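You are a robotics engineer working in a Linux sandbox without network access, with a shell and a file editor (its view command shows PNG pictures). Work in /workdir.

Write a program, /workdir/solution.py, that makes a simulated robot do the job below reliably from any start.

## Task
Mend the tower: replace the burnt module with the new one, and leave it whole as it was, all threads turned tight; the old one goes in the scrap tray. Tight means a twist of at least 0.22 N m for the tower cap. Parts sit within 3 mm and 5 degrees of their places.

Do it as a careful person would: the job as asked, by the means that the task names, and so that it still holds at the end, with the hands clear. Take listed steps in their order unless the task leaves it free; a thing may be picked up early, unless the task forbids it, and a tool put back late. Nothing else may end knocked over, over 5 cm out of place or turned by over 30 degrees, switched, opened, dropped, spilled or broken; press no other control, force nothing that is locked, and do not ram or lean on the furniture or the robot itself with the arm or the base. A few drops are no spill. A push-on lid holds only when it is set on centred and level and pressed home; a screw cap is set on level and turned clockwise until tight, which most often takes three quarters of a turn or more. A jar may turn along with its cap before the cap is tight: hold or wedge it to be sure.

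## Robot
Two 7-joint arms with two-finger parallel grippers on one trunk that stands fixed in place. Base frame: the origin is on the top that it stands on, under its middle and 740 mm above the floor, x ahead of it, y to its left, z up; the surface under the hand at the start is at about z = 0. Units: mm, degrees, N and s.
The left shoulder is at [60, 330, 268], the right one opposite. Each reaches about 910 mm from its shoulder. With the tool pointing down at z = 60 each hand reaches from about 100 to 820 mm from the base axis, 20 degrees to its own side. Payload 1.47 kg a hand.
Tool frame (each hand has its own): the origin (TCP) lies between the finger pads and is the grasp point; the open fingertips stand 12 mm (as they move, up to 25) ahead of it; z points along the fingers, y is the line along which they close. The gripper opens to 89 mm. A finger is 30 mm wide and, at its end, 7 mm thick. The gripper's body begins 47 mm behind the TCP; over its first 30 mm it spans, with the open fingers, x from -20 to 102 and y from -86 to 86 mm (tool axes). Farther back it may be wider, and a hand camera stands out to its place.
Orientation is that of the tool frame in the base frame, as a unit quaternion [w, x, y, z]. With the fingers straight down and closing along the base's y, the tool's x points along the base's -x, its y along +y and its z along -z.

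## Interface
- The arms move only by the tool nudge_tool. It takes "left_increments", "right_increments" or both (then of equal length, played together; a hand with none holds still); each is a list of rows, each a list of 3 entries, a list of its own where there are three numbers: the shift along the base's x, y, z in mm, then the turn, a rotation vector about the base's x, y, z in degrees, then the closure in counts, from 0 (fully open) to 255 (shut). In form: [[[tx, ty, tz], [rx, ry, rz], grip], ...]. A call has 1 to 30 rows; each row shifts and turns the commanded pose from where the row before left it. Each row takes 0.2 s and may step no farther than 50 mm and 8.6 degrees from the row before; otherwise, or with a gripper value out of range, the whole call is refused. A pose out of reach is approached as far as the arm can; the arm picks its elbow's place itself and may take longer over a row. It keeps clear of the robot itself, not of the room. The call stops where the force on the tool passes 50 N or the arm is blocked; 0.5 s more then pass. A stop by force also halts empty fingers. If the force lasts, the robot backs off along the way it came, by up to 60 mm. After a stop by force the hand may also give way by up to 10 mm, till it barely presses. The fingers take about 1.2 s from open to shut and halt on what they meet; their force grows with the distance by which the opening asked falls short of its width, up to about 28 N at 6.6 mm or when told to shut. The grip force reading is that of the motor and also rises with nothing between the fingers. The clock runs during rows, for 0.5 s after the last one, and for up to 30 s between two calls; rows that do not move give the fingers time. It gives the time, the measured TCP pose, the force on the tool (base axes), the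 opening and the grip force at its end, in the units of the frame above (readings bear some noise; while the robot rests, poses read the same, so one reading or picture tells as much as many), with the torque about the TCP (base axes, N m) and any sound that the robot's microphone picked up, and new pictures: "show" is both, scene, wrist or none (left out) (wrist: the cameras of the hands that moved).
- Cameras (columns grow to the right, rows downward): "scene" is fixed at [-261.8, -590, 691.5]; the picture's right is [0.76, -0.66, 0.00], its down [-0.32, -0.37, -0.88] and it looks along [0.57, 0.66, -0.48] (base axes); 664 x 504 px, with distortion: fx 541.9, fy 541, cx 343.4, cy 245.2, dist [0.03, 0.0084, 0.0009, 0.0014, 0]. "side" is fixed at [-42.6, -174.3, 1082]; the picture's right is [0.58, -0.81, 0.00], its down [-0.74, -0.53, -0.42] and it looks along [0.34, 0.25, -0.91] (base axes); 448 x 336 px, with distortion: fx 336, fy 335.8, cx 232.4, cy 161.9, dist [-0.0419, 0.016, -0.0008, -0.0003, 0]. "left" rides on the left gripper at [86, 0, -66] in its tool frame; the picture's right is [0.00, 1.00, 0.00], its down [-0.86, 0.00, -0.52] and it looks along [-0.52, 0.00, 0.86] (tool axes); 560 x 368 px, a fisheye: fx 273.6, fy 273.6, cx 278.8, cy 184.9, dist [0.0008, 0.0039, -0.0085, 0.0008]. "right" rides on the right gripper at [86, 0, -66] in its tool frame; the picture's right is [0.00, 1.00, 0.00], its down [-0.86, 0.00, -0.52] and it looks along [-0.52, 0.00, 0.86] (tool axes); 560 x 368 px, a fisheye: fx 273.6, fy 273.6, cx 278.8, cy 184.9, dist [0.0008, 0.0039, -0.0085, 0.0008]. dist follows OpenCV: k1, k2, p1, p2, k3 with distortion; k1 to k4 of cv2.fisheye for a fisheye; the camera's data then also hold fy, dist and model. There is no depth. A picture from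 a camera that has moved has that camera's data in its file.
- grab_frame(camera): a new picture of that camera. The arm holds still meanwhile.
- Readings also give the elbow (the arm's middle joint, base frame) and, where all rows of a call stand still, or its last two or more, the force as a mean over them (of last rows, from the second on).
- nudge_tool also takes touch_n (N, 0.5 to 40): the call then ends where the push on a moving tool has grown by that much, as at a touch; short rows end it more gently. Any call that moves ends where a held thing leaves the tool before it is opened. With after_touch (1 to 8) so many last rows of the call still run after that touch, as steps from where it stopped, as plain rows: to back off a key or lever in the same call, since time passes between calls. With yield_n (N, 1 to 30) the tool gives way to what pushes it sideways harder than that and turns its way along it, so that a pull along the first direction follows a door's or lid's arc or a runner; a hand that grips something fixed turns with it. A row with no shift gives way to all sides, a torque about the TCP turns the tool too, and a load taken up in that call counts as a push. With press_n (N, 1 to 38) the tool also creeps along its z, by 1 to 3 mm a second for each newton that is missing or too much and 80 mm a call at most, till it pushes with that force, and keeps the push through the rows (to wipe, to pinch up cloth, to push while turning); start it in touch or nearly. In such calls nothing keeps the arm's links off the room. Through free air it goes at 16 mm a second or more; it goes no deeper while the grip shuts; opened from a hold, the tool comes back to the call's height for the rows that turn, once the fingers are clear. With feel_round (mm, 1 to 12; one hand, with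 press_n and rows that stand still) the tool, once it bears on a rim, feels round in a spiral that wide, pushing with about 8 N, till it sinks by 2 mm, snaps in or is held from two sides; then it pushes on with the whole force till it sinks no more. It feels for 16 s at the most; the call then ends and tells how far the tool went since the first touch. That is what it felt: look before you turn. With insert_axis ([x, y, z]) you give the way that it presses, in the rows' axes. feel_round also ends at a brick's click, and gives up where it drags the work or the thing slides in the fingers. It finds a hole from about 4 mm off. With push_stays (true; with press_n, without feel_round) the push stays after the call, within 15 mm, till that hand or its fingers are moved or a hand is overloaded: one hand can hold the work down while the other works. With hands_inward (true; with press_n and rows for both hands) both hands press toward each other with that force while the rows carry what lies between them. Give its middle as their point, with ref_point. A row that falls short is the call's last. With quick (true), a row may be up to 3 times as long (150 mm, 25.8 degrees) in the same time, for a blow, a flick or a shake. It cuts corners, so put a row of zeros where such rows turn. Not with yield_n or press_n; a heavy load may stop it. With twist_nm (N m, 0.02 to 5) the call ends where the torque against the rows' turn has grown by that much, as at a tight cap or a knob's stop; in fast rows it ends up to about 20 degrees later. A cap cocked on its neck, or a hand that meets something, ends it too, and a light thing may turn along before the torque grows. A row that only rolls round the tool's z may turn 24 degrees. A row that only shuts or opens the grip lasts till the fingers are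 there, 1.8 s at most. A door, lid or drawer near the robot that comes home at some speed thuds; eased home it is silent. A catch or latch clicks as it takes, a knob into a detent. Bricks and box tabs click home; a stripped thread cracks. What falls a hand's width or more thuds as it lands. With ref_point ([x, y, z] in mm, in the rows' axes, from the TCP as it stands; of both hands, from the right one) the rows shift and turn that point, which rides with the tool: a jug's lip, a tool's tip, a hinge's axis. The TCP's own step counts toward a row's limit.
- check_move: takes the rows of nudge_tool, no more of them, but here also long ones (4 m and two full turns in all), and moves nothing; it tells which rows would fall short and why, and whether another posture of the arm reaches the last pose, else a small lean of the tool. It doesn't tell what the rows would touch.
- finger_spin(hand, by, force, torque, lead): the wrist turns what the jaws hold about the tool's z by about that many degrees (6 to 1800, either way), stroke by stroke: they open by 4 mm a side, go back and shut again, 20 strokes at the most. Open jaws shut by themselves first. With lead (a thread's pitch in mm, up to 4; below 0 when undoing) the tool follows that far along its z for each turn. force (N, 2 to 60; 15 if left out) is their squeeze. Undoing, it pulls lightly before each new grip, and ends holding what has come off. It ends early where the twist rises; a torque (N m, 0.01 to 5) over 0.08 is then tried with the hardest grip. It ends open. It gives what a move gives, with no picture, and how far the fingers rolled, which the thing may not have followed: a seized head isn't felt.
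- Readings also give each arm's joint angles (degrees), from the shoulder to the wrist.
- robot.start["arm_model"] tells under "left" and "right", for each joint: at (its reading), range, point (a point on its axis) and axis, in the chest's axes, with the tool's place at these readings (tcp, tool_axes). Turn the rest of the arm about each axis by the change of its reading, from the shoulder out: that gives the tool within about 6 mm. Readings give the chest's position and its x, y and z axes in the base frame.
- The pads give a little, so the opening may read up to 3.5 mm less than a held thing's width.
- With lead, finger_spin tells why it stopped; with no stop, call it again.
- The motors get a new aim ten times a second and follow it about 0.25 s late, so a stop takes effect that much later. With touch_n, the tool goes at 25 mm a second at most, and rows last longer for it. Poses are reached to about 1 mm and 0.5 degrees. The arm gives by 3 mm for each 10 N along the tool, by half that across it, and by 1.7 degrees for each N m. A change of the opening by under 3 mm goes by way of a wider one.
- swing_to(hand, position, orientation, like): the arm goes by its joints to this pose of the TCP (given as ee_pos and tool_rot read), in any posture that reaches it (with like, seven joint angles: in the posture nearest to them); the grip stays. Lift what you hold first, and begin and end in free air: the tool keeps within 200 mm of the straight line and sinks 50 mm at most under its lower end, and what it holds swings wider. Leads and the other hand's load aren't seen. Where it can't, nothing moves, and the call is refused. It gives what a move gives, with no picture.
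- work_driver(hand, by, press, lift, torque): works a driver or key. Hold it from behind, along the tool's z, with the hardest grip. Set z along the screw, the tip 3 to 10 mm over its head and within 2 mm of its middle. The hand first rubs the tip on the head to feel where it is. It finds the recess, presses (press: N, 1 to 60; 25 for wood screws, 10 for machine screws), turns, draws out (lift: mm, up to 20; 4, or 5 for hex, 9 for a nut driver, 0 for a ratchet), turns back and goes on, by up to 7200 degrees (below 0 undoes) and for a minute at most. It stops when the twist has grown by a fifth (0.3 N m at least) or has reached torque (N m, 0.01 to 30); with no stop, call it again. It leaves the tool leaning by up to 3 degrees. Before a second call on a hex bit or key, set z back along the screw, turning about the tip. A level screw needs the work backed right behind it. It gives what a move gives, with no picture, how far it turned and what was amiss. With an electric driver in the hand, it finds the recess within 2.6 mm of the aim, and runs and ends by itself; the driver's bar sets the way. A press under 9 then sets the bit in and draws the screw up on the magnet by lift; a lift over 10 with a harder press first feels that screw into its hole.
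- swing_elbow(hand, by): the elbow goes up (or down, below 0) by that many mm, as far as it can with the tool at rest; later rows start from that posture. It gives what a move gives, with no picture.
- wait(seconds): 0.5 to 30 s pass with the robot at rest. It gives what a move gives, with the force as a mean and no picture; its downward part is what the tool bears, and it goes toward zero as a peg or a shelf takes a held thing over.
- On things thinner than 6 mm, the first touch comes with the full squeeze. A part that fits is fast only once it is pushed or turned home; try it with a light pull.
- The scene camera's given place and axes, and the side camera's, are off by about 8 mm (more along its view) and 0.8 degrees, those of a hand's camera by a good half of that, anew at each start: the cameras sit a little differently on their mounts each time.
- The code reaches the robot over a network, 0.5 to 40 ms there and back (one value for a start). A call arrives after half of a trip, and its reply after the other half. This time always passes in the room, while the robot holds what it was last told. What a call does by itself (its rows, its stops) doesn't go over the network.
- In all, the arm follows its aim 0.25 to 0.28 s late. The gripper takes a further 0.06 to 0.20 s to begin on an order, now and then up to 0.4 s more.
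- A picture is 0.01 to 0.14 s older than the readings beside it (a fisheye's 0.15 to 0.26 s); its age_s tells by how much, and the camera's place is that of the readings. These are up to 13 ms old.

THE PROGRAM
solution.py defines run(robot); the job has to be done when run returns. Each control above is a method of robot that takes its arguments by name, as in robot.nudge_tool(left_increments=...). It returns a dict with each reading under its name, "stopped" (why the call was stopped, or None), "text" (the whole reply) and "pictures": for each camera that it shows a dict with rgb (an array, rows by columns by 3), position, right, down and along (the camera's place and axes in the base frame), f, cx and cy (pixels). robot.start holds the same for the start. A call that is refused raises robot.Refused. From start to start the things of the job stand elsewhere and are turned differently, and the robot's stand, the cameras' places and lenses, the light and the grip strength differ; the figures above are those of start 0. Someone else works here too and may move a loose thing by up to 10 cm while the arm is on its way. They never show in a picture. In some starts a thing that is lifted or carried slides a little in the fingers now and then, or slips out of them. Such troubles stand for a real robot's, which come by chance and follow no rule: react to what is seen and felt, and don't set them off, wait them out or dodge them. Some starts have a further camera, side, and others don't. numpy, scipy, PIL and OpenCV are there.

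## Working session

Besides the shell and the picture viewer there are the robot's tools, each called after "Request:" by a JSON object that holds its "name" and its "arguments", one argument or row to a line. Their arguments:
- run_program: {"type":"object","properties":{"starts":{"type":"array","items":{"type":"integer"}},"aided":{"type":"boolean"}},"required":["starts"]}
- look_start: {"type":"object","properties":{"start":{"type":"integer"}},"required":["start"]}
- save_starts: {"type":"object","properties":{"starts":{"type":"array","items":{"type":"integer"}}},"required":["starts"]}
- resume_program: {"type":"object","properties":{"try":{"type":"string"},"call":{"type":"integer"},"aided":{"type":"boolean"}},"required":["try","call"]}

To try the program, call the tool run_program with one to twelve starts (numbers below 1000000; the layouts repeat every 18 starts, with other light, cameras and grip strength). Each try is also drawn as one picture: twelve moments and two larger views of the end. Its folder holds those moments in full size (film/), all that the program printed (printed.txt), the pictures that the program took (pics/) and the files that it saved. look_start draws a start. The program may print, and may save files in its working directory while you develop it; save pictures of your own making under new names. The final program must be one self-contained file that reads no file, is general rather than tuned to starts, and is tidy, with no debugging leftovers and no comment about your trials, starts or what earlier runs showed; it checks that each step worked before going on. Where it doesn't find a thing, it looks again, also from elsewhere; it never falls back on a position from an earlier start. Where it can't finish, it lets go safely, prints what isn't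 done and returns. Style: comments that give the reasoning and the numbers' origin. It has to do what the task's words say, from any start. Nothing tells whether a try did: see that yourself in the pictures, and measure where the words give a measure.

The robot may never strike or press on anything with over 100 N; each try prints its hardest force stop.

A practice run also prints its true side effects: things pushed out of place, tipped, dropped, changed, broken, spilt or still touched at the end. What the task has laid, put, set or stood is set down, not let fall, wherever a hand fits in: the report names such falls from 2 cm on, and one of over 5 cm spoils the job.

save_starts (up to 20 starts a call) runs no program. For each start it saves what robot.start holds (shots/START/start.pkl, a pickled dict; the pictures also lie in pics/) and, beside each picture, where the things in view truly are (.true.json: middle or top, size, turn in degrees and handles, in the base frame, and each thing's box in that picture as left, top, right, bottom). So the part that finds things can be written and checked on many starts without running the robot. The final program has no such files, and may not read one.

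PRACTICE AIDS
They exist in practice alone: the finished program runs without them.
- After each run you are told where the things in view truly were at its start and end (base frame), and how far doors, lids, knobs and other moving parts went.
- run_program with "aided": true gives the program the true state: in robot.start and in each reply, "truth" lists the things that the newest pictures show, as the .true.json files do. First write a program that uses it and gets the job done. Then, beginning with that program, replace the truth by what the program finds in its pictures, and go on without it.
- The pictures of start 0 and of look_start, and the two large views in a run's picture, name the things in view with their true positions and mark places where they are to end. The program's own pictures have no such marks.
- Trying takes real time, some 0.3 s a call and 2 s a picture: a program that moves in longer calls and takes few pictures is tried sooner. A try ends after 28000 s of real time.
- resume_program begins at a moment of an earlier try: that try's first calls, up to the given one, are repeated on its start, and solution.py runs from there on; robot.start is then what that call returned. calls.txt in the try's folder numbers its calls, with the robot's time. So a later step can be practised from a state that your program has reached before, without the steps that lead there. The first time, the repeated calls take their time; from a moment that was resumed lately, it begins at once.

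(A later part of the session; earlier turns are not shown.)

View /workdir/v/m.png

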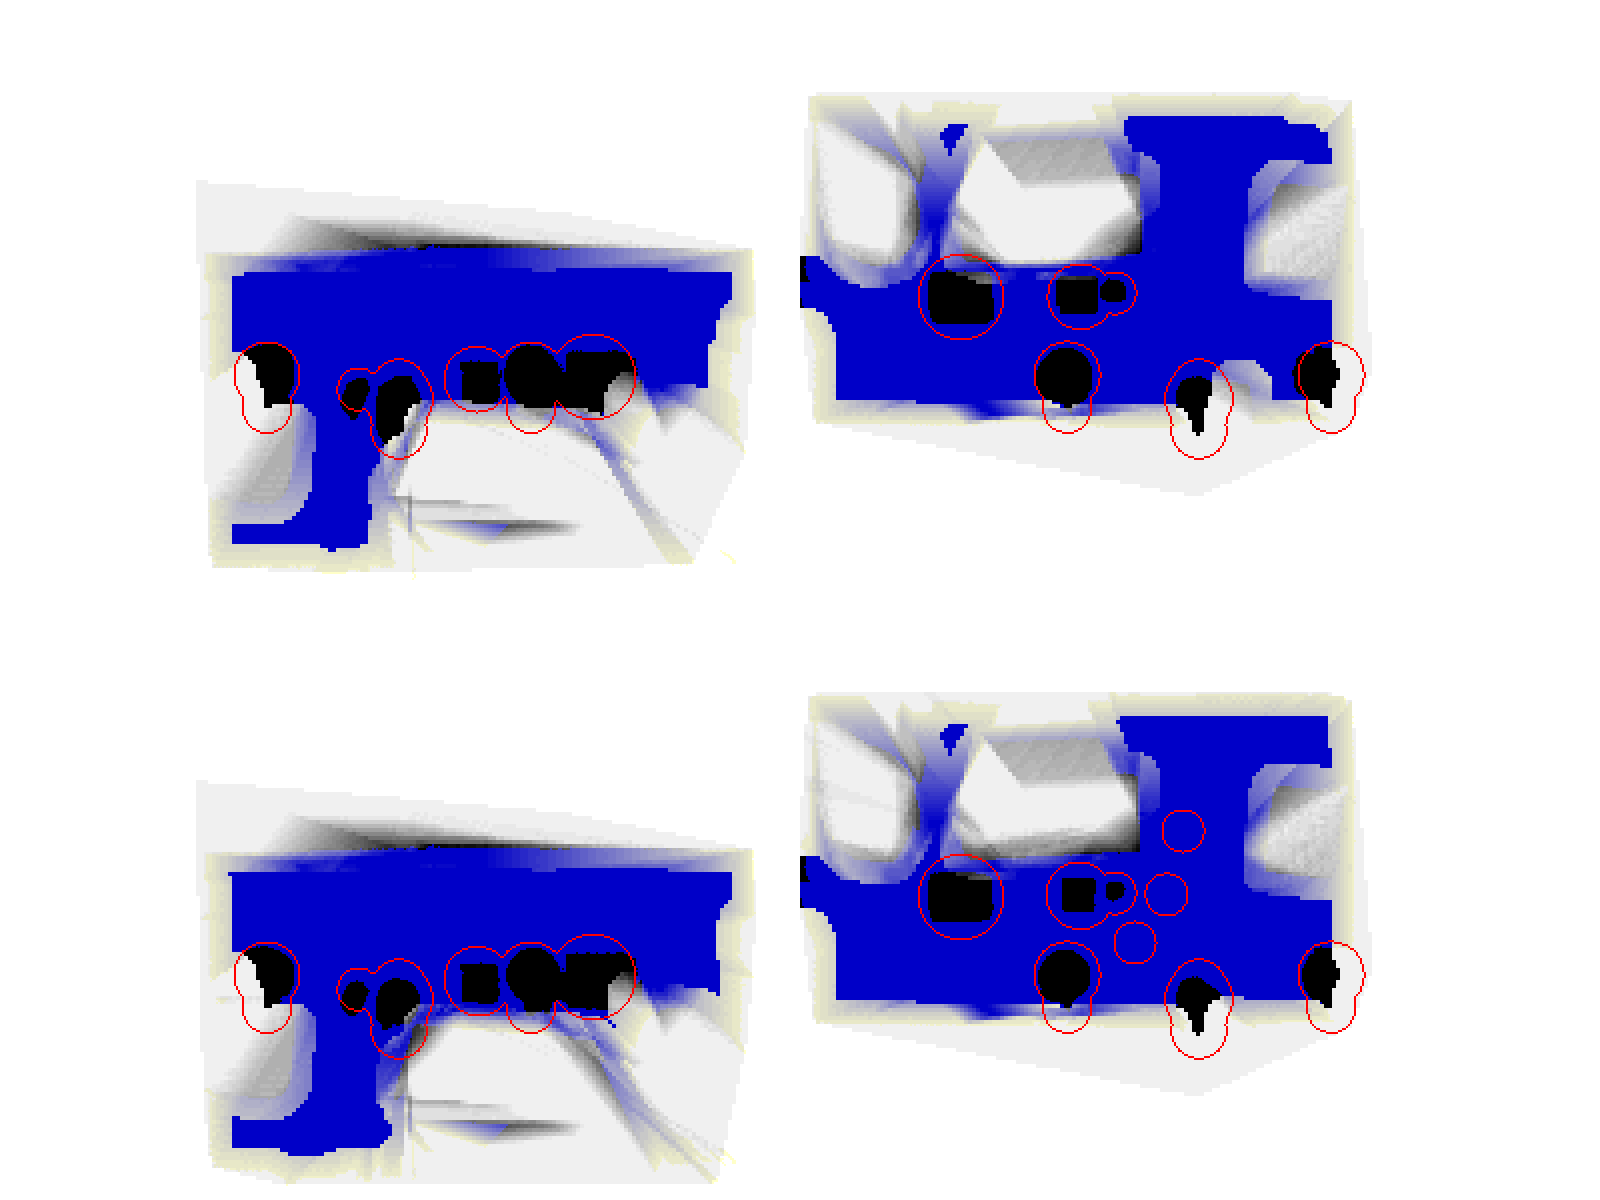

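```bash
cd /workdir; ls; wc -l src/*; cat src/a_head.py src/b_see.py
```

```text
__pycache__
build.sh
dev
dump.py
mont.py
pics
runs
shots
solution.py
src
start0
v
   89 src/a_head.py
  335 src/b_see.py
  103 src/c_body.py
   79 src/d_room.py
  329 src/e_arm.py
  582 src/f_job.py
 1517 total
"""Mend the signal tower: swap its burnt module for the new one.

The tower is a foot screwed to the table, a rod, three modules that slide on the rod (from
below: green, orange, red) and a cap on the rod's thread. The burnt module is the green one,
so everything comes off, waits on the table and goes back on in the leaflet's order.

Units are mm, degrees, N and N m, in the base frame. The file has four layers: seeing
(pictures to poses), the room (what is in the way), the arms (postures and moves), the job.
"""
from dataclasses import dataclass

import cv2
import numpy as np
from scipy import ndimage
from scipy.optimize import least_squares
from scipy.sparse.csgraph import dijkstra
from scipy.spatial.transform import Rotation

UP, LEVEL = np.eye(3)[2], np.eye(3)[:2]
NO_AXES, NO_BALLS = np.zeros((0, 3)), np.zeros((0, 4))
OTHER, TABLE, DARK, GREEN, ORANGE, RED = range(6)  # what a pixel can show

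# Sizes of the parts, as measured in close pictures and by touch.
RADIUS = 25.0                                      # modules and cap alike
MODULE_STEP = 32.0                                 # foot to shoulder; the spigot adds 5
MODULE_HEIGHT, CAP_HEIGHT = 37.0, 20.0
LOWEST_SEAT = 22.0
ROD_TOP = 132.0
RECESS = 5.0                                       # under each part, for the spigot below
PLATE_RADIUS = 64.0                                # to the corners of the 90 mm foot plate
TRAY_SIZE, TRAY_FLOOR = np.array([140.0, 110.0, 30.0]), 4.0
THREAD_PITCH, THREAD_TURNS = 1.0, 4.0

# The map of the table top covers all that the arms can reach.
CELL = 5.0
FLOOR = np.stack(np.meshgrid(np.arange(-500, 1000, CELL), np.arange(-1000, 1000, CELL), [0.0],
                             indexing="ij"), -1)[:, :, 0]
TRAY_YAWS = np.arange(0, 180, 6.0)


class Trouble(Exception):
    """A step failed in a way that the job cannot go on from."""


class Retry(Exception):
    """A step failed, but after a fresh look it can be planned and tried again."""


def unit(v):
    return v / np.maximum(np.linalg.norm(v, axis=-1, keepdims=True), 1e-9)


def turn(vector):
    """The rotation matrix of a rotation vector in degrees."""
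    return Rotation.from_rotvec(vector, degrees=True).as_matrix()


def turn_between(start, end):
    """The rotation vector, in degrees and base axes, that takes one orientation to another."""
    return Rotation.from_matrix(end @ np.swapaxes(start, -1, -2)).as_rotvec(degrees=True)


def angle(a, b):
    return float(np.degrees(np.arccos(np.clip(np.dot(a, b), -1, 1))))


def frame(axis):
    """Some orientation whose z is the given axis."""
    x = unit(np.cross([0, 1, 0] if abs(axis[1]) < 0.9 else [1, 0, 0], axis))
    return np.column_stack([x, np.cross(axis, x), axis])


def at_height(point, z):
    return np.array([point[0], point[1], z], float)


def flat_distance(a, b):
    return np.linalg.norm(np.asarray(a)[..., :2] - np.asarray(b)[..., :2], axis=-1)


def toward(azimuth):
    a = np.radians(azimuth)
    return np.stack([np.cos(a), np.sin(a), np.zeros_like(a)], -1)


def azimuth_of(v):
    return float(np.degrees(np.arctan2(v[1], v[0])))


# ------------------------------------------------------------------------------ seeing

def label_pixels(rgb):
    """Sort a picture's pixels by colour, whatever the camera's cast and exposure."""
    smooth = cv2.GaussianBlur(rgb, (0, 0), 0.7)
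    high, low = smooth.max(2), smooth.min(2)
    # The robot, the wall and the paper are white, so the pale pixels tell the cast.
    pale = smooth[(low > 0.8 * high) & (high > 130) & (high < 250)]
    if len(pale) > 300:
        white = np.median(pale, 0)
        smooth = smooth * (white.mean() / white)
    hue, sat, value = cv2.split(cv2.cvtColor(smooth, cv2.COLOR_RGB2HSV))
    labels = np.full(hue.shape, OTHER, np.uint8)
    blue = (hue > 195) & (hue < 224) & (sat > 0.18)
    light = np.median(value[blue]) if blue.sum() > 1000 else 140.0  # the table tells the exposure
    labels[value < 0.95 * light] = DARK
    labels[blue & (value * sat > 0.13 * light)] = TABLE
    vivid = value * sat > 0.13 * light
    labels[vivid & (hue > 95) & (hue < 172) & (sat > 0.3)] = GREEN
    labels[vivid & (hue > 18) & (hue < 50) & (sat > 0.4)] = ORANGE
    labels[vivid & ((hue > 335) | (hue < 13)) & (sat > 0.38)] = RED
    return labels


class View:
    """One picture with its camera: from points to pixels and back."""

    def __init__(self, picture):
        self.rgb = np.asarray(picture["rgb"], np.float32)
        self.labels = label_pixels(self.rgb)
        self.focal = np.array([picture["f"], picture.get("fy", picture["f"])], float)
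        self.middle = np.array([picture["cx"], picture["cy"]], float)
        self.fisheye = picture.get("model") == "fisheye"
        self.dist = np.asarray(picture.get("dist", np.zeros(5)), float)
        axes = np.column_stack([picture["right"], picture["down"], picture["along"]])
        self.given = np.array(picture["position"], float), Rotation.from_matrix(axes).as_matrix()
        self.position, self.axes = self.given

    def remount(self, mount):
        """Correct the given pose by a shift and a turn in the camera's own axes."""
        position, axes = self.given
        self.position, self.axes = position + axes @ mount[:3], axes @ turn(mount[3:])

    def project(self, points):
        """Pixels of points; those behind the camera or far out of view land at -1e4."""
        x, y, z = np.moveaxis((points - self.position) @ self.axes, -1, 0)
        off_axis = np.hypot(x, y) + 1e-9
        k = self.dist
        if self.fisheye:
            theta = np.arctan2(off_axis, z)
            t = theta * theta
            scale = theta * (1 + t * (k[0] + t * (k[1] + t * (k[2] + t * k[3])))) / off_axis
            u, v, valid = x * scale, y * scale, theta < 1.04  # the lens's dark rim begins at 60 deg
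        else:
            valid = z > 0.8 * off_axis
            x, y = x / np.maximum(z, 1.0), y / np.maximum(z, 1.0)
            t = x * x + y * y
            scale = 1 + t * (k[0] + t * (k[1] + t * k[4]))
            u = x * scale + 2 * k[2] * x * y + k[3] * (t + 2 * x * x)
            v = y * scale + k[2] * (t + 2 * y * y) + 2 * k[3] * x * y
        return np.where(valid[..., None], np.stack([u, v], -1) * self.focal + self.middle, -1e4)

    def rays(self, pixels):
        """Unit directions through pixels."""
        plain = ((np.asarray(pixels, float) - self.middle) / self.focal).reshape(-1, 1, 2)
        undistort = cv2.fisheye.undistortPoints if self.fisheye else cv2.undistortPoints
        plain = undistort(plain, np.eye(3), self.dist)[:, 0]
        return unit(np.column_stack([plain, np.ones(len(plain))])) @ self.axes.T

    def on_level(self, pixels, z):
        """Where the rays through pixels reach a height; NaN for those that do not go down."""
        rays = self.rays(pixels)
        fall = np.where(rays[:, 2] < -0.05, rays[:, 2], np.nan)
        return self.position + rays * ((z - self.position[2]) / fall)[:, None]

    def read(self, image, pixels, outside):
        """The values of a picture-sized array at pixels."""
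        u, v = np.moveaxis(np.rint(pixels).astype(int), -1, 0)
        inside = (u >= 0) & (v >= 0) & (u < image.shape[1]) & (v < image.shape[0])
        return np.where(inside, image[v * inside, u * inside], outside)

    def labels_at(self, points):
        return self.read(self.labels, self.project(points), OTHER)

    def shows(self, points):
        return self.read(np.ones(self.labels.shape, bool), self.project(points), False)

    def scale_at(self, point):
        """Pixels per mm at a point."""
        return self.focal[0] / np.linalg.norm(point - self.position)

    def blobs(self, label, least):
        """The pixel lists of the patches of one colour."""
        mask = cv2.morphologyEx(np.uint8(self.labels == label), cv2.MORPH_CLOSE, np.ones((3, 3)))
        count, index, stats, _ = cv2.connectedComponentsWithStats(mask)
        return [np.argwhere(index == i)[:, ::-1] for i in range(1, count) if stats[i, 4] >= least]


# A shape is a stack of cylinders on one axis: (from height, to height, radius, colour).
def module_shape(colour):
    return [(0.0, 6.0, RADIUS, DARK), (6.0, MODULE_STEP, RADIUS, colour),
            (MODULE_STEP, MODULE_HEIGHT, 17.5, DARK)]


CAP_SHAPE = [(0.0, 17.0, RADIUS, DARK), (17.0, CAP_HEIGHT, 22.0, DARK)]


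@dataclass(eq=False)
class Part:
    """A module or the cap, and where it was last known to be."""
    name: str
    colour: int
    seat: float                # height of its foot in the finished tower
    place: str = "rod"         # or "table", "tray", "hand", "lost"
    foot: np.ndarray = None    # the middle of its underside
    axis: np.ndarray = None    # from there toward its top

    @property
    def shape(self):
        return CAP_SHAPE if self.colour == DARK else module_shape(self.colour)

    @property
    def height(self):
        return self.shape[-1][1]

    @property
    def centre(self):
        return self.foot + self.axis * self.height / 2


def stack_shape(parts):
    """The shape of parts in their seats, from the table up."""
    return [(low + part.seat, high + part.seat, radius, colour)
            for part in parts for low, high, radius, colour in part.shape]


def cast(shape, foot, axis, origin, rays):
    """The colour that each ray meets first on a shape, OTHER where it misses."""
    basis = frame(axis)
    o, d = (origin - foot) @ basis, rays @ basis
    rise = np.where(np.abs(d[:, 2]) < 1e-9, 1e-9, d[:, 2])
    a, b = (d[:, :2] ** 2).sum(1) + 1e-12, d[:, :2] @ o[:2]
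    nearest, colours = np.full(len(rays), np.inf), np.full(len(rays), OTHER)
    for low, high, radius, colour in shape:
        square = b * b - a * (o[:2] @ o[:2] - radius ** 2)
        root = np.sqrt(np.maximum(square, 0))
        ends = (low - o[2]) / rise, (high - o[2]) / rise
        enter = np.maximum((-b - root) / a, np.minimum(*ends))
        leave = np.minimum((-b + root) / a, np.maximum(*ends))
        hit = (square > 0) & (enter < leave) & (enter > 0) & (enter < nearest)
        nearest[hit], colours[hit] = enter[hit], colour
    return colours


def outline(view, shape, foot, axis, colours):
    """Where the wanted colours of a shape end in a view: points, outward normals, colours."""
    basis = frame(axis)
    eye = (view.position - foot) @ basis
    ring = toward(np.arange(0, 360, 6.0))
    points, tangents = [], []
    for low, high, radius, _ in shape:
        for z in (low, high):
            points.append(radius * ring + z * UP)
            tangents.append(np.cross(UP, ring))
        if np.hypot(*eye[:2]) > radius:
            grazing = np.degrees(np.arccos(radius / np.hypot(*eye[:2])))
            heights = np.arange(low + 1, high, 2.0)[:, None] * UP
            for side in (-grazing, grazing):
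                points.append(radius * toward(azimuth_of(eye) + side) + heights)
                tangents.append(np.tile(UP, (len(heights), 1)))
    points, tangents = foot + np.vstack(points) @ basis.T, np.vstack(tangents) @ basis.T
    # A point lies on a border if rays 0.12 mm to either side of it meet different colours.
    across = 0.12 * unit(np.cross(tangents, points - view.position))
    one, other = (cast(shape, foot, axis, view.position, points + s - view.position)
                  for s in (across, -across))
    colour = np.maximum(one, other)
    outward = np.where((one > other)[:, None], -across, across)
    keep = (one != other) & np.isin(colour, colours) & view.shows(points)
    points, pixels = points[keep], view.project(points[keep])
    along = unit(view.project(points + 0.1 * tangents[keep]) - pixels)
    normals = along[:, ::-1] * [1, -1]
    sign = np.sign(((view.project(points + outward[keep]) - pixels) * normals).sum(1))
    return points, normals * sign[:, None], colour[keep]


def match_edges(view, shape, foot, axis, colours, reach):
    """Pair outline points with the real borders within reach pixels of them.

    Gives the points, their normals, the borders' pixels and the share of points paired.
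    """
    points, normals, colour = outline(view, shape, foot, axis, colours)
    if not len(points):
        return points, normals, normals, 0.0
    pixels, rows = view.project(points), np.arange(len(points))
    steps = np.arange(-reach - 3, reach + 4)
    inside = view.read(view.labels, pixels[:, None] + steps[:, None] * normals[:, None], OTHER)
    inside = (inside == colour[:, None]).astype(float)
    drop = ndimage.correlate1d(inside, [0.5, 1, 1, -1, -1, -0.5], axis=1, mode="nearest")
    best = np.argmax(drop - 0.8 * np.abs(steps) / reach, axis=1)
    border = pixels + (steps[best] - 0.5)[:, None] * normals
    # Labels bleed by a pixel or so. The true border is where the colour is half changed,
    # which the area under the blend from the inner to the outer colour tells.
    for _ in range(3):
        line = np.float32(border[:, None] + np.linspace(-2, 2, 9)[:, None] * normals[:, None])
        profile = cv2.remap(view.rgb, line[..., 0], line[..., 1], cv2.INTER_LINEAR)
        contrast = profile[:, 0] - profile[:, -1]
        blend = np.einsum("nsc,nc->ns", profile - profile[:, -1:], contrast)
        blend = np.clip(blend / ((contrast ** 2).sum(1, keepdims=True) + 1), 0, 1)
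        border = border + (0.5 * blend.sum(1) - 2.25)[:, None] * normals
    keep = (drop[rows, best] >= 2) & (np.linalg.norm(contrast, axis=1) > 15)
    return points[keep], normals[keep], border[keep], keep.mean()


def soften(errors, scale):
    """Residuals whose squares grow only slowly beyond scale, so that stray edges count little."""
    return np.sign(errors) * scale * np.sqrt(np.log1p((errors / scale) ** 2))




def edge_errors(view, match, reach, points=None):
    """How many pixels the paired outline points, maybe moved since, lie off their borders."""
    seen, normals, borders, _ = match
    offsets = view.project(seen if points is None else points) - borders
    return soften((offsets * normals).sum(1), max(reach / 5, 0.5))


def fit_pose(views, shape, foot, axis, colours, shifts, tilts=NO_AXES, doubt=10.0):
    """Shift and tilt a shape, along and about the given axes, till it lies on the real borders.

    doubt is how many mm the guess may be off. Gives the foot and the axis.
    """
    freedom = len(shifts)
    for distance in (doubt, doubt / 2, doubt / 4, 1, 1):
        centre = foot + axis * shape[-1][1] / 2
        reaches = [max(3, int(distance * view.scale_at(centre))) for view in views]
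        matches = [match_edges(v, shape, foot, axis, colours, r) for v, r in zip(views, reaches)]

        def moved(points, x):
            return centre + x[:freedom] @ shifts + (points - centre) @ turn(x[freedom:] @ tilts).T

        def errors(x):  # the last term holds still what the pictures do not tell
            return np.concatenate([edge_errors(v, m, r, moved(m[0], x))
                                   for v, m, r in zip(views, matches, reaches)] + [0.3 * x])

        best = least_squares(errors, np.zeros(freedom + len(tilts)), max_nfev=15).x
        foot, axis = moved(foot, best), turn(best[freedom:] @ tilts) @ axis
    return foot, axis


def outline_share(view, shape, foot, axis, colours):
    """The share of a shape's outline that has a real border within a pixel."""
    points, normals, borders, share = match_edges(view, shape, foot, axis, colours, 3)
    return share and share * np.mean(np.abs(((view.project(points) - borders) * normals).sum(1)) < 1)


def fit_mount(views, shape, foot, colours):
    """Find together how a hand's camera sits on its mount and where an upright shape stands.

    The mount's error turns with the hand and the shape does not, so views from several sides
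    tell the two apart. The weak pull toward zero matches the stated 4 mm and 0.4 degrees.
    """
    mount = np.zeros(6)
    for reach in (20, 12, 7, 4, 3, 3):
        matches = [match_edges(view, shape, foot, UP, colours, reach) for view in views]

        def errors(x):
            for view in views:
                view.remount(x[:6])
            return np.concatenate([edge_errors(v, m, reach, m[0] + x[6:] @ LEVEL)
                                   for v, m in zip(views, matches)] + [x[:3] / 4, x[3:6] / 0.4])

        best = least_squares(errors, np.r_[mount, 0, 0], max_nfev=20).x
        errors(best)
        mount, foot = best[:6], foot + best[6:] @ LEVEL
    return mount, foot, np.mean([match[3] for match in matches])


def likeness(view, shape, foot, axis, colour):
    """How well, 0 to 1, the picture round a shape's band of one colour agrees with the shape."""
    bands = [band for band in shape if band[3] == colour]
    centre = foot + axis * (bands[0][0] + bands[-1][1]) / 2
    disc = np.mgrid[-36:37:2, -36:37:2].reshape(2, -1).T
    points = centre + disc[np.hypot(*disc.T) < 36] @ frame(unit(centre - view.position)).T[:2]
    expected, seen = cast(shape, foot, axis, view.position, points - view.position), view.labels_at(points)
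    right = np.sum((expected == colour) & (seen == colour))
    wrong = np.sum((expected != colour) & (seen == colour) | (expected != OTHER) & (seen == TABLE))
    veiled = np.sum((expected == colour) & (seen != colour))  # by glare, soot or a mirrored thing
    paper = np.sum((expected == OTHER) & (seen == OTHER))     # white all round means a drawing
    return right / max(right + wrong + veiled / 4 + paper / 2, 1)


def table_around(view, point, radius):
    """The share of bare table on a ring. It tells real things from the leaflet's drawings."""
    ring = at_height(point, 0) + radius * toward(np.arange(0, 360, 10.0))
    return np.mean(view.labels_at(ring) == TABLE)


def patches(view, colour, z):
    """Where patches of a colour, and of about a part's size, would be at a height."""
    for blob in view.blobs(colour, 12):
        point = view.on_level([blob.mean(0)], z)[0]
        if np.all(np.abs(point) < 1000) and 120 < len(blob) / view.scale_at(point) ** 2 < 3500:
            yield point


def spot_tower(view, shape):
    """The best place for the whole tower in a view, with a score of 0 to 1."""
    colours, found = (GREEN, ORANGE, RED), [(0.0, None)]
    for point in patches(view, ORANGE, 73):
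        # The patch lies on the near side, about 19 mm short of the axis.
        foot = at_height(point, 0) + 19 * unit(at_height(point - view.position, 0))
        if table_around(view, foot, PLATE_RADIUS + 15) > 0.25:
            foot = fit_pose([view], shape, foot, UP, colours, LEVEL)[0]
            found.append((np.median([likeness(view, shape, foot, UP, c) for c in colours]), foot))
    return max(found, key=lambda item: item[0])


def tray_scores(view):
    """How well the tray fits at each turn and floor cell: 1 is red all over, below 0 is table.

    A cell lies under the tray if both the floor and the rim's height there look red. What
    hides the tray is neither red nor table, and so does not count.
    """
    low, high = (view.labels_at(FLOOR + z * UP) for z in (2, TRAY_SIZE[2] - 2))
    evidence = np.float32((low == RED) & (high == RED)) - ((low == TABLE) | (high == TABLE))
    cells = np.moveaxis(np.mgrid[-20:21, -20:21], 0, -1) * CELL
    boxes = [np.clip(0.5 - box_distance(cells, yaw) / CELL, 0, 1) for yaw in TRAY_YAWS]
    return np.array([cv2.filter2D(evidence, -1, box / box.sum()) for box in boxes])


def box_distance(offsets, yaw):
    """Level distance from the tray's outline, below zero inside it."""
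    beyond = np.abs(offsets[..., :2] @ turn(yaw * UP)[:2, :2]) - TRAY_SIZE[:2] / 2
    return np.linalg.norm(np.maximum(beyond, 0), axis=-1) + np.minimum(beyond.max(-1), 0)
```

```bash
cd /workdir; cat src/c_body.py src/d_room.py
```

```text
# ------------------------------------------------------------------------------ the robot's body

# Rods with round ends (one end, other end, radius) that cover the robot's outline in pictures.
# LINKS are those of the left arm at zero angles, from its shoulder; the right arm mirrors them.
LINKS = [[((0, 0, -235), (0, 0, -60), 50), ((-50, 0, -240), (-85, 0, -240), 27)],
         [((0, 20, -10), (0, 20, -10), 54)],
         [((0, -65, -5), (0, -65, 130), 52), ((0, -65, 130), (0, 0, 130), 50)],
         [((0, 0, 165), (0, 0, 240), 48), ((53, -35, 293), (53, 20, 293), 48)],
         [((53, 66, 293), (-25, 66, 370), 44), ((-25, 33, 370), (-25, 0, 370), 45)],
         [((-25, 0, 400), (-25, 0, 480), 42), ((-25, 10, 500), (-25, 65, 560), 30),
          ((-25, 65, 560), (-25, 55, 635), 34)],
         [((-25, -10, 635), (-101, -10, 635), 48), ((-101, 0, 660), (-101, 0, 735), 47)]]
HAND = [((0, 0, -125), (0, 0, -90), 41), ((0, -25, -68), (0, 25, -68), 22),    # body, palm
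        ((95, 0, -84), (95, 0, -84), 24), ((80, 0, -102), (45, 0, -130), 12),  # camera, strut
        ((-38, 0, -90), (-38, 0, -120), 25)]                                   # box opposite
HAND += [rod for y in (-1, 1) for rod in (                     # fingers, opened to about 75 mm
    ((0, 64 * y, -58), (0, 45 * y, -85), 18), ((0, 58 * y, -42), (0, 48 * y, -22), 16),
    ((-7, 41 * y, -8), (-7, 41 * y, 12), 8), ((7, 41 * y, -8), (7, 41 * y, 12), 8))]
MAST = [((0, 0, 10), (0, 0, 55), 52), ((30, 0, 100), (-80, 0, 100), 36),
        ((-7, 0, 130), (-185, 0, 800), 20), ((-140, -35, 815), (-140, 35, 815), 45)]
LEVER = 300.0  # mm that count as one radian; with it the sums below follow the robot's own moves


def balls_of(rods):
    """Rows of x, y, z, radius that stand closely enough to fill the rods."""
    return np.array([(*centre, radius) for a, b, radius in rods for centre in np.linspace(
        a, b, 1 + int(np.ceil(np.linalg.norm(np.subtract(a, b)) / radius)))])


def gap_between(balls, others):
    """The least gap for each posture; the others are given per posture, or once for all."""
    a, b = np.float32(balls), np.swapaxes(np.float32(others), -1, -2)
    square = ((a[..., :3] ** 2).sum(-1, keepdims=True) - 2 * a[..., :3] @ b[..., :3, :]
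              + (b[..., :3, :] ** 2).sum(-2, keepdims=True))
    return (np.sqrt(np.abs(square)) - a[..., 3:] - b[..., 3:, :]).min((-1, -2))


class Chain:
    """The geometry of one arm. Postures are rows of seven joint angles, many at a time."""

    def __init__(self, start, side):
        model = start["arm_model"][side]
        self.limits = np.array(model["range"], float).T
        self.points = np.array(model["point"]) + start["chest position"]
        self.axes = unit(np.array(model["axis"], float))
        self.tcp = np.array(model["tcp"]) + start["chest position"]
        self.tool = Rotation.from_matrix(np.transpose(model["tool_axes"])).as_matrix()
        # The model is given at the start's angles; turning those back restates it at zero.
        at_zero = self.forward(-np.array([model["at"]]))
        self.tcp, self.tool, self.points, self.axes, _ = (value[0] for value in at_zero)
        self.shoulder = self.points[0]
        links = [balls_of(rods) * [1, 1 if side == "left" else -1, 1, 1] for rods in LINKS]
        self.link_balls = np.vstack(links) + [*self.shoulder, 0]
        self.link_of = np.repeat(np.arange(7), [len(link) for link in links])
        self.hand_balls = balls_of(HAND)

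    def forward(self, postures):
        """TCP, tool axes, and each joint's point, axis and the turn of the link after it."""
        turned, shift = np.tile(np.eye(3), (len(postures), 1, 1)), np.zeros((len(postures), 3))
        points, axes, turns = [], [], []
        for point, axis, angles in zip(self.points, self.axes, postures.T):
            points.append(turned @ point + shift)
            axes.append(turned @ axis)
            turned = turned @ turn(angles[:, None] * axis)
            turns.append(turned)
            shift = points[-1] - turned @ point
        return (turned @ self.tcp + shift, turned @ self.tool,
                np.stack(points, 1), np.stack(axes, 1), np.stack(turns, 1))

    def jacobian(self, postures):
        tcp, tool, points, axes, _ = self.forward(postures)
        rows = np.concatenate([np.cross(axes, tcp[:, None] - points) / LEVER, axes], 2)
        return tcp, tool, np.swapaxes(rows, 1, 2)

    def solve(self, postures, position, orientation, rounds):
        """Go toward poses with the least joint motion, as the robot does; also tells who arrived."""
        for _ in range(rounds):
            tcp, tool, jacobian = self.jacobian(postures)
            error = np.hstack([(position - tcp) / LEVER, np.radians(turn_between(tool, orientation))])
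            normal = jacobian @ np.swapaxes(jacobian, 1, 2) + 1e-3 * np.eye(6)
            step = np.degrees((jacobian * np.linalg.solve(normal, error[..., None])).sum(1))
            step /= np.maximum(1, np.abs(step).max(1, keepdims=True) / 25)
            postures = (postures + step + 180) % 360 - 180
        return postures, np.linalg.norm(error, axis=1) * LEVER < 1

    def slack(self, postures):
        """Degrees to the nearest joint limit."""
        return np.minimum(postures - self.limits[0], self.limits[1] - postures).min(1)

    def agility(self, postures):
        """Near zero where the arm is stretched or folded so that it cannot go some way."""
        return np.linalg.svd(self.jacobian(postures)[2], compute_uv=False)[:, -1]

    def balls(self, postures, load=NO_BALLS):
        """The balls that cover the arm: links first, then the hand and what it holds."""
        tcp, tool, points, _, turns = self.forward(postures)
        joint, moves = self.link_of - 1, self.link_of[:, None] > 0
        links, hand = self.link_balls, np.vstack([self.hand_balls, load])
        moved = np.einsum("nbij,bj->nbi", turns[:, joint], links[:, :3] - self.points[joint])
        centres = np.hstack([np.where(moves, moved + points[:, joint], links[:, :3]),
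                             tcp[:, None] + hand[:, :3] @ np.swapaxes(tool, 1, 2)])
        return np.dstack([centres, np.tile(np.r_[links[:, 3], hand[:, 3]], (len(postures), 1))])

# ------------------------------------------------------------------------------ the room

class Room:
    """What stands in the arms' way: the job's own things, and whatever else hides the table.

    Space is free where a camera has seen the table through it. The rest counts as taken, near
    floor that was never seen bare and up to TALLEST (the leaflet, at 265, is the tallest thing).
    """
    STEP, TALLEST, CEILING = 2 * CELL, 290, 400

    def __init__(self, parts, inside):
        self.parts, self.tower, self.tray, self.tray_yaw = parts, None, None, 0.0
        self.inside = inside  # points known to lie between the walls
        self.bare = np.zeros(FLOOR.shape[:2], bool)
        self.explained = np.zeros_like(self.bare)
        self.voxels = np.float32(
            FLOOR[::2, ::2, None] + np.arange(0, self.CEILING, self.STEP)[:, None] * UP)
        self.unseen = self.voxels[..., 2] <= self.TALLEST
        self.field = self.elbow_room = None

    def take_in(self, view):
        # A margin round all that is not table allows for 2.5 times the camera's stated error.
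        width = 2 * int(np.radians(1.0 if view.fisheye else 2.0) * view.focal[0]) + 1
        table = cv2.morphologyEx(np.uint8(view.labels == TABLE), cv2.MORPH_CLOSE, np.ones((3, 3)))
        table = cv2.erode(table, np.ones((width, width))) > 0
        self.bare |= view.read(table, view.project(FLOOR), False)
        self.unseen[self.unseen.copy()] = ~view.read(
            table, view.project(self.voxels[self.unseen]), False)
        self.field = None

    def explain(self, point, radius):
        """Floor that a known thing covers, with its rim of doubt, is no sign of another thing."""
        self.explained |= flat_distance(FLOOR, point) < radius + 20

    def update(self):
        """Work out the distance from each voxel to what is taken, and to the walls."""
        if self.field is not None:
            return
        pieces, count = ndimage.label(self.bare | self.explained)
        table = pieces == 1 + np.argmax(ndimage.sum(self.bare, pieces, np.arange(count) + 1))
        foreign = ndimage.binary_opening(~table, np.ones((5, 5)))
        self.elbow_room = ndimage.distance_transform_edt(~foreign) * CELL
        # The leaflet's board overhangs its stand by up to 60 mm.
        taken = self.unseen & (self.elbow_room[::2, ::2, None] < 60)
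        # The walls cannot be seen in depth, but they lie outside the hull of all that is known.
        known = np.vstack([np.argwhere(table), self.cell_of(self.inside).T])
        hull = cv2.fillConvexPoly(np.zeros(table.shape, np.uint8),
                                  cv2.convexHull(np.int32(known[:, ::-1])), 1)
        self.field = np.minimum(ndimage.distance_transform_edt(~taken) * self.STEP,
                                ndimage.distance_transform_edt(hull)[::2, ::2, None] * CELL)

    @staticmethod
    def cell_of(points):
        cells = np.rint((points[..., :2] - FLOOR[0, 0, :2]) / CELL).astype(int)
        return np.moveaxis(np.clip(cells, 0, np.array(FLOOR.shape[:2]) - 1), -1, 0)

    def posts(self, ignored):
        """The known things as upright cylinders: middle, radius, height."""
        posts = [(part.centre, RADIUS + 2, 2 * part.centre[2]) for part in self.parts
                 if part.place in ("table", "tray") and part not in ignored]
        if self.tower is not None and "tower" not in ignored:
            posts += [(self.tower, RADIUS, ROD_TOP + 7), (self.tower, PLATE_RADIUS, 8)]
        return posts

    def clearance(self, balls, ignored=()):
        """The least distance, for each posture, from its balls to the things in the room."""
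        self.update()
        centres, radii = balls[..., :3], balls[..., 3]
        index = np.moveaxis((centres - FLOOR[0, 0]) / self.STEP, -1, 0)
        distance = ndimage.map_coordinates(self.field, index, order=1, mode="nearest")
        walls = [(flat_distance(centres, middle) - radius, height)
                 for middle, radius, height in self.posts(ignored)]
        if self.tray is not None:
            walls.append((np.abs(box_distance(centres - self.tray, self.tray_yaw)), TRAY_SIZE[2]))
        for beside, height in walls:
            distance = np.minimum(distance, np.hypot(np.maximum(beside, 0),
                                                     np.maximum(centres[..., 2] - height, 0)))
        return (distance - radii).min(-1)
```

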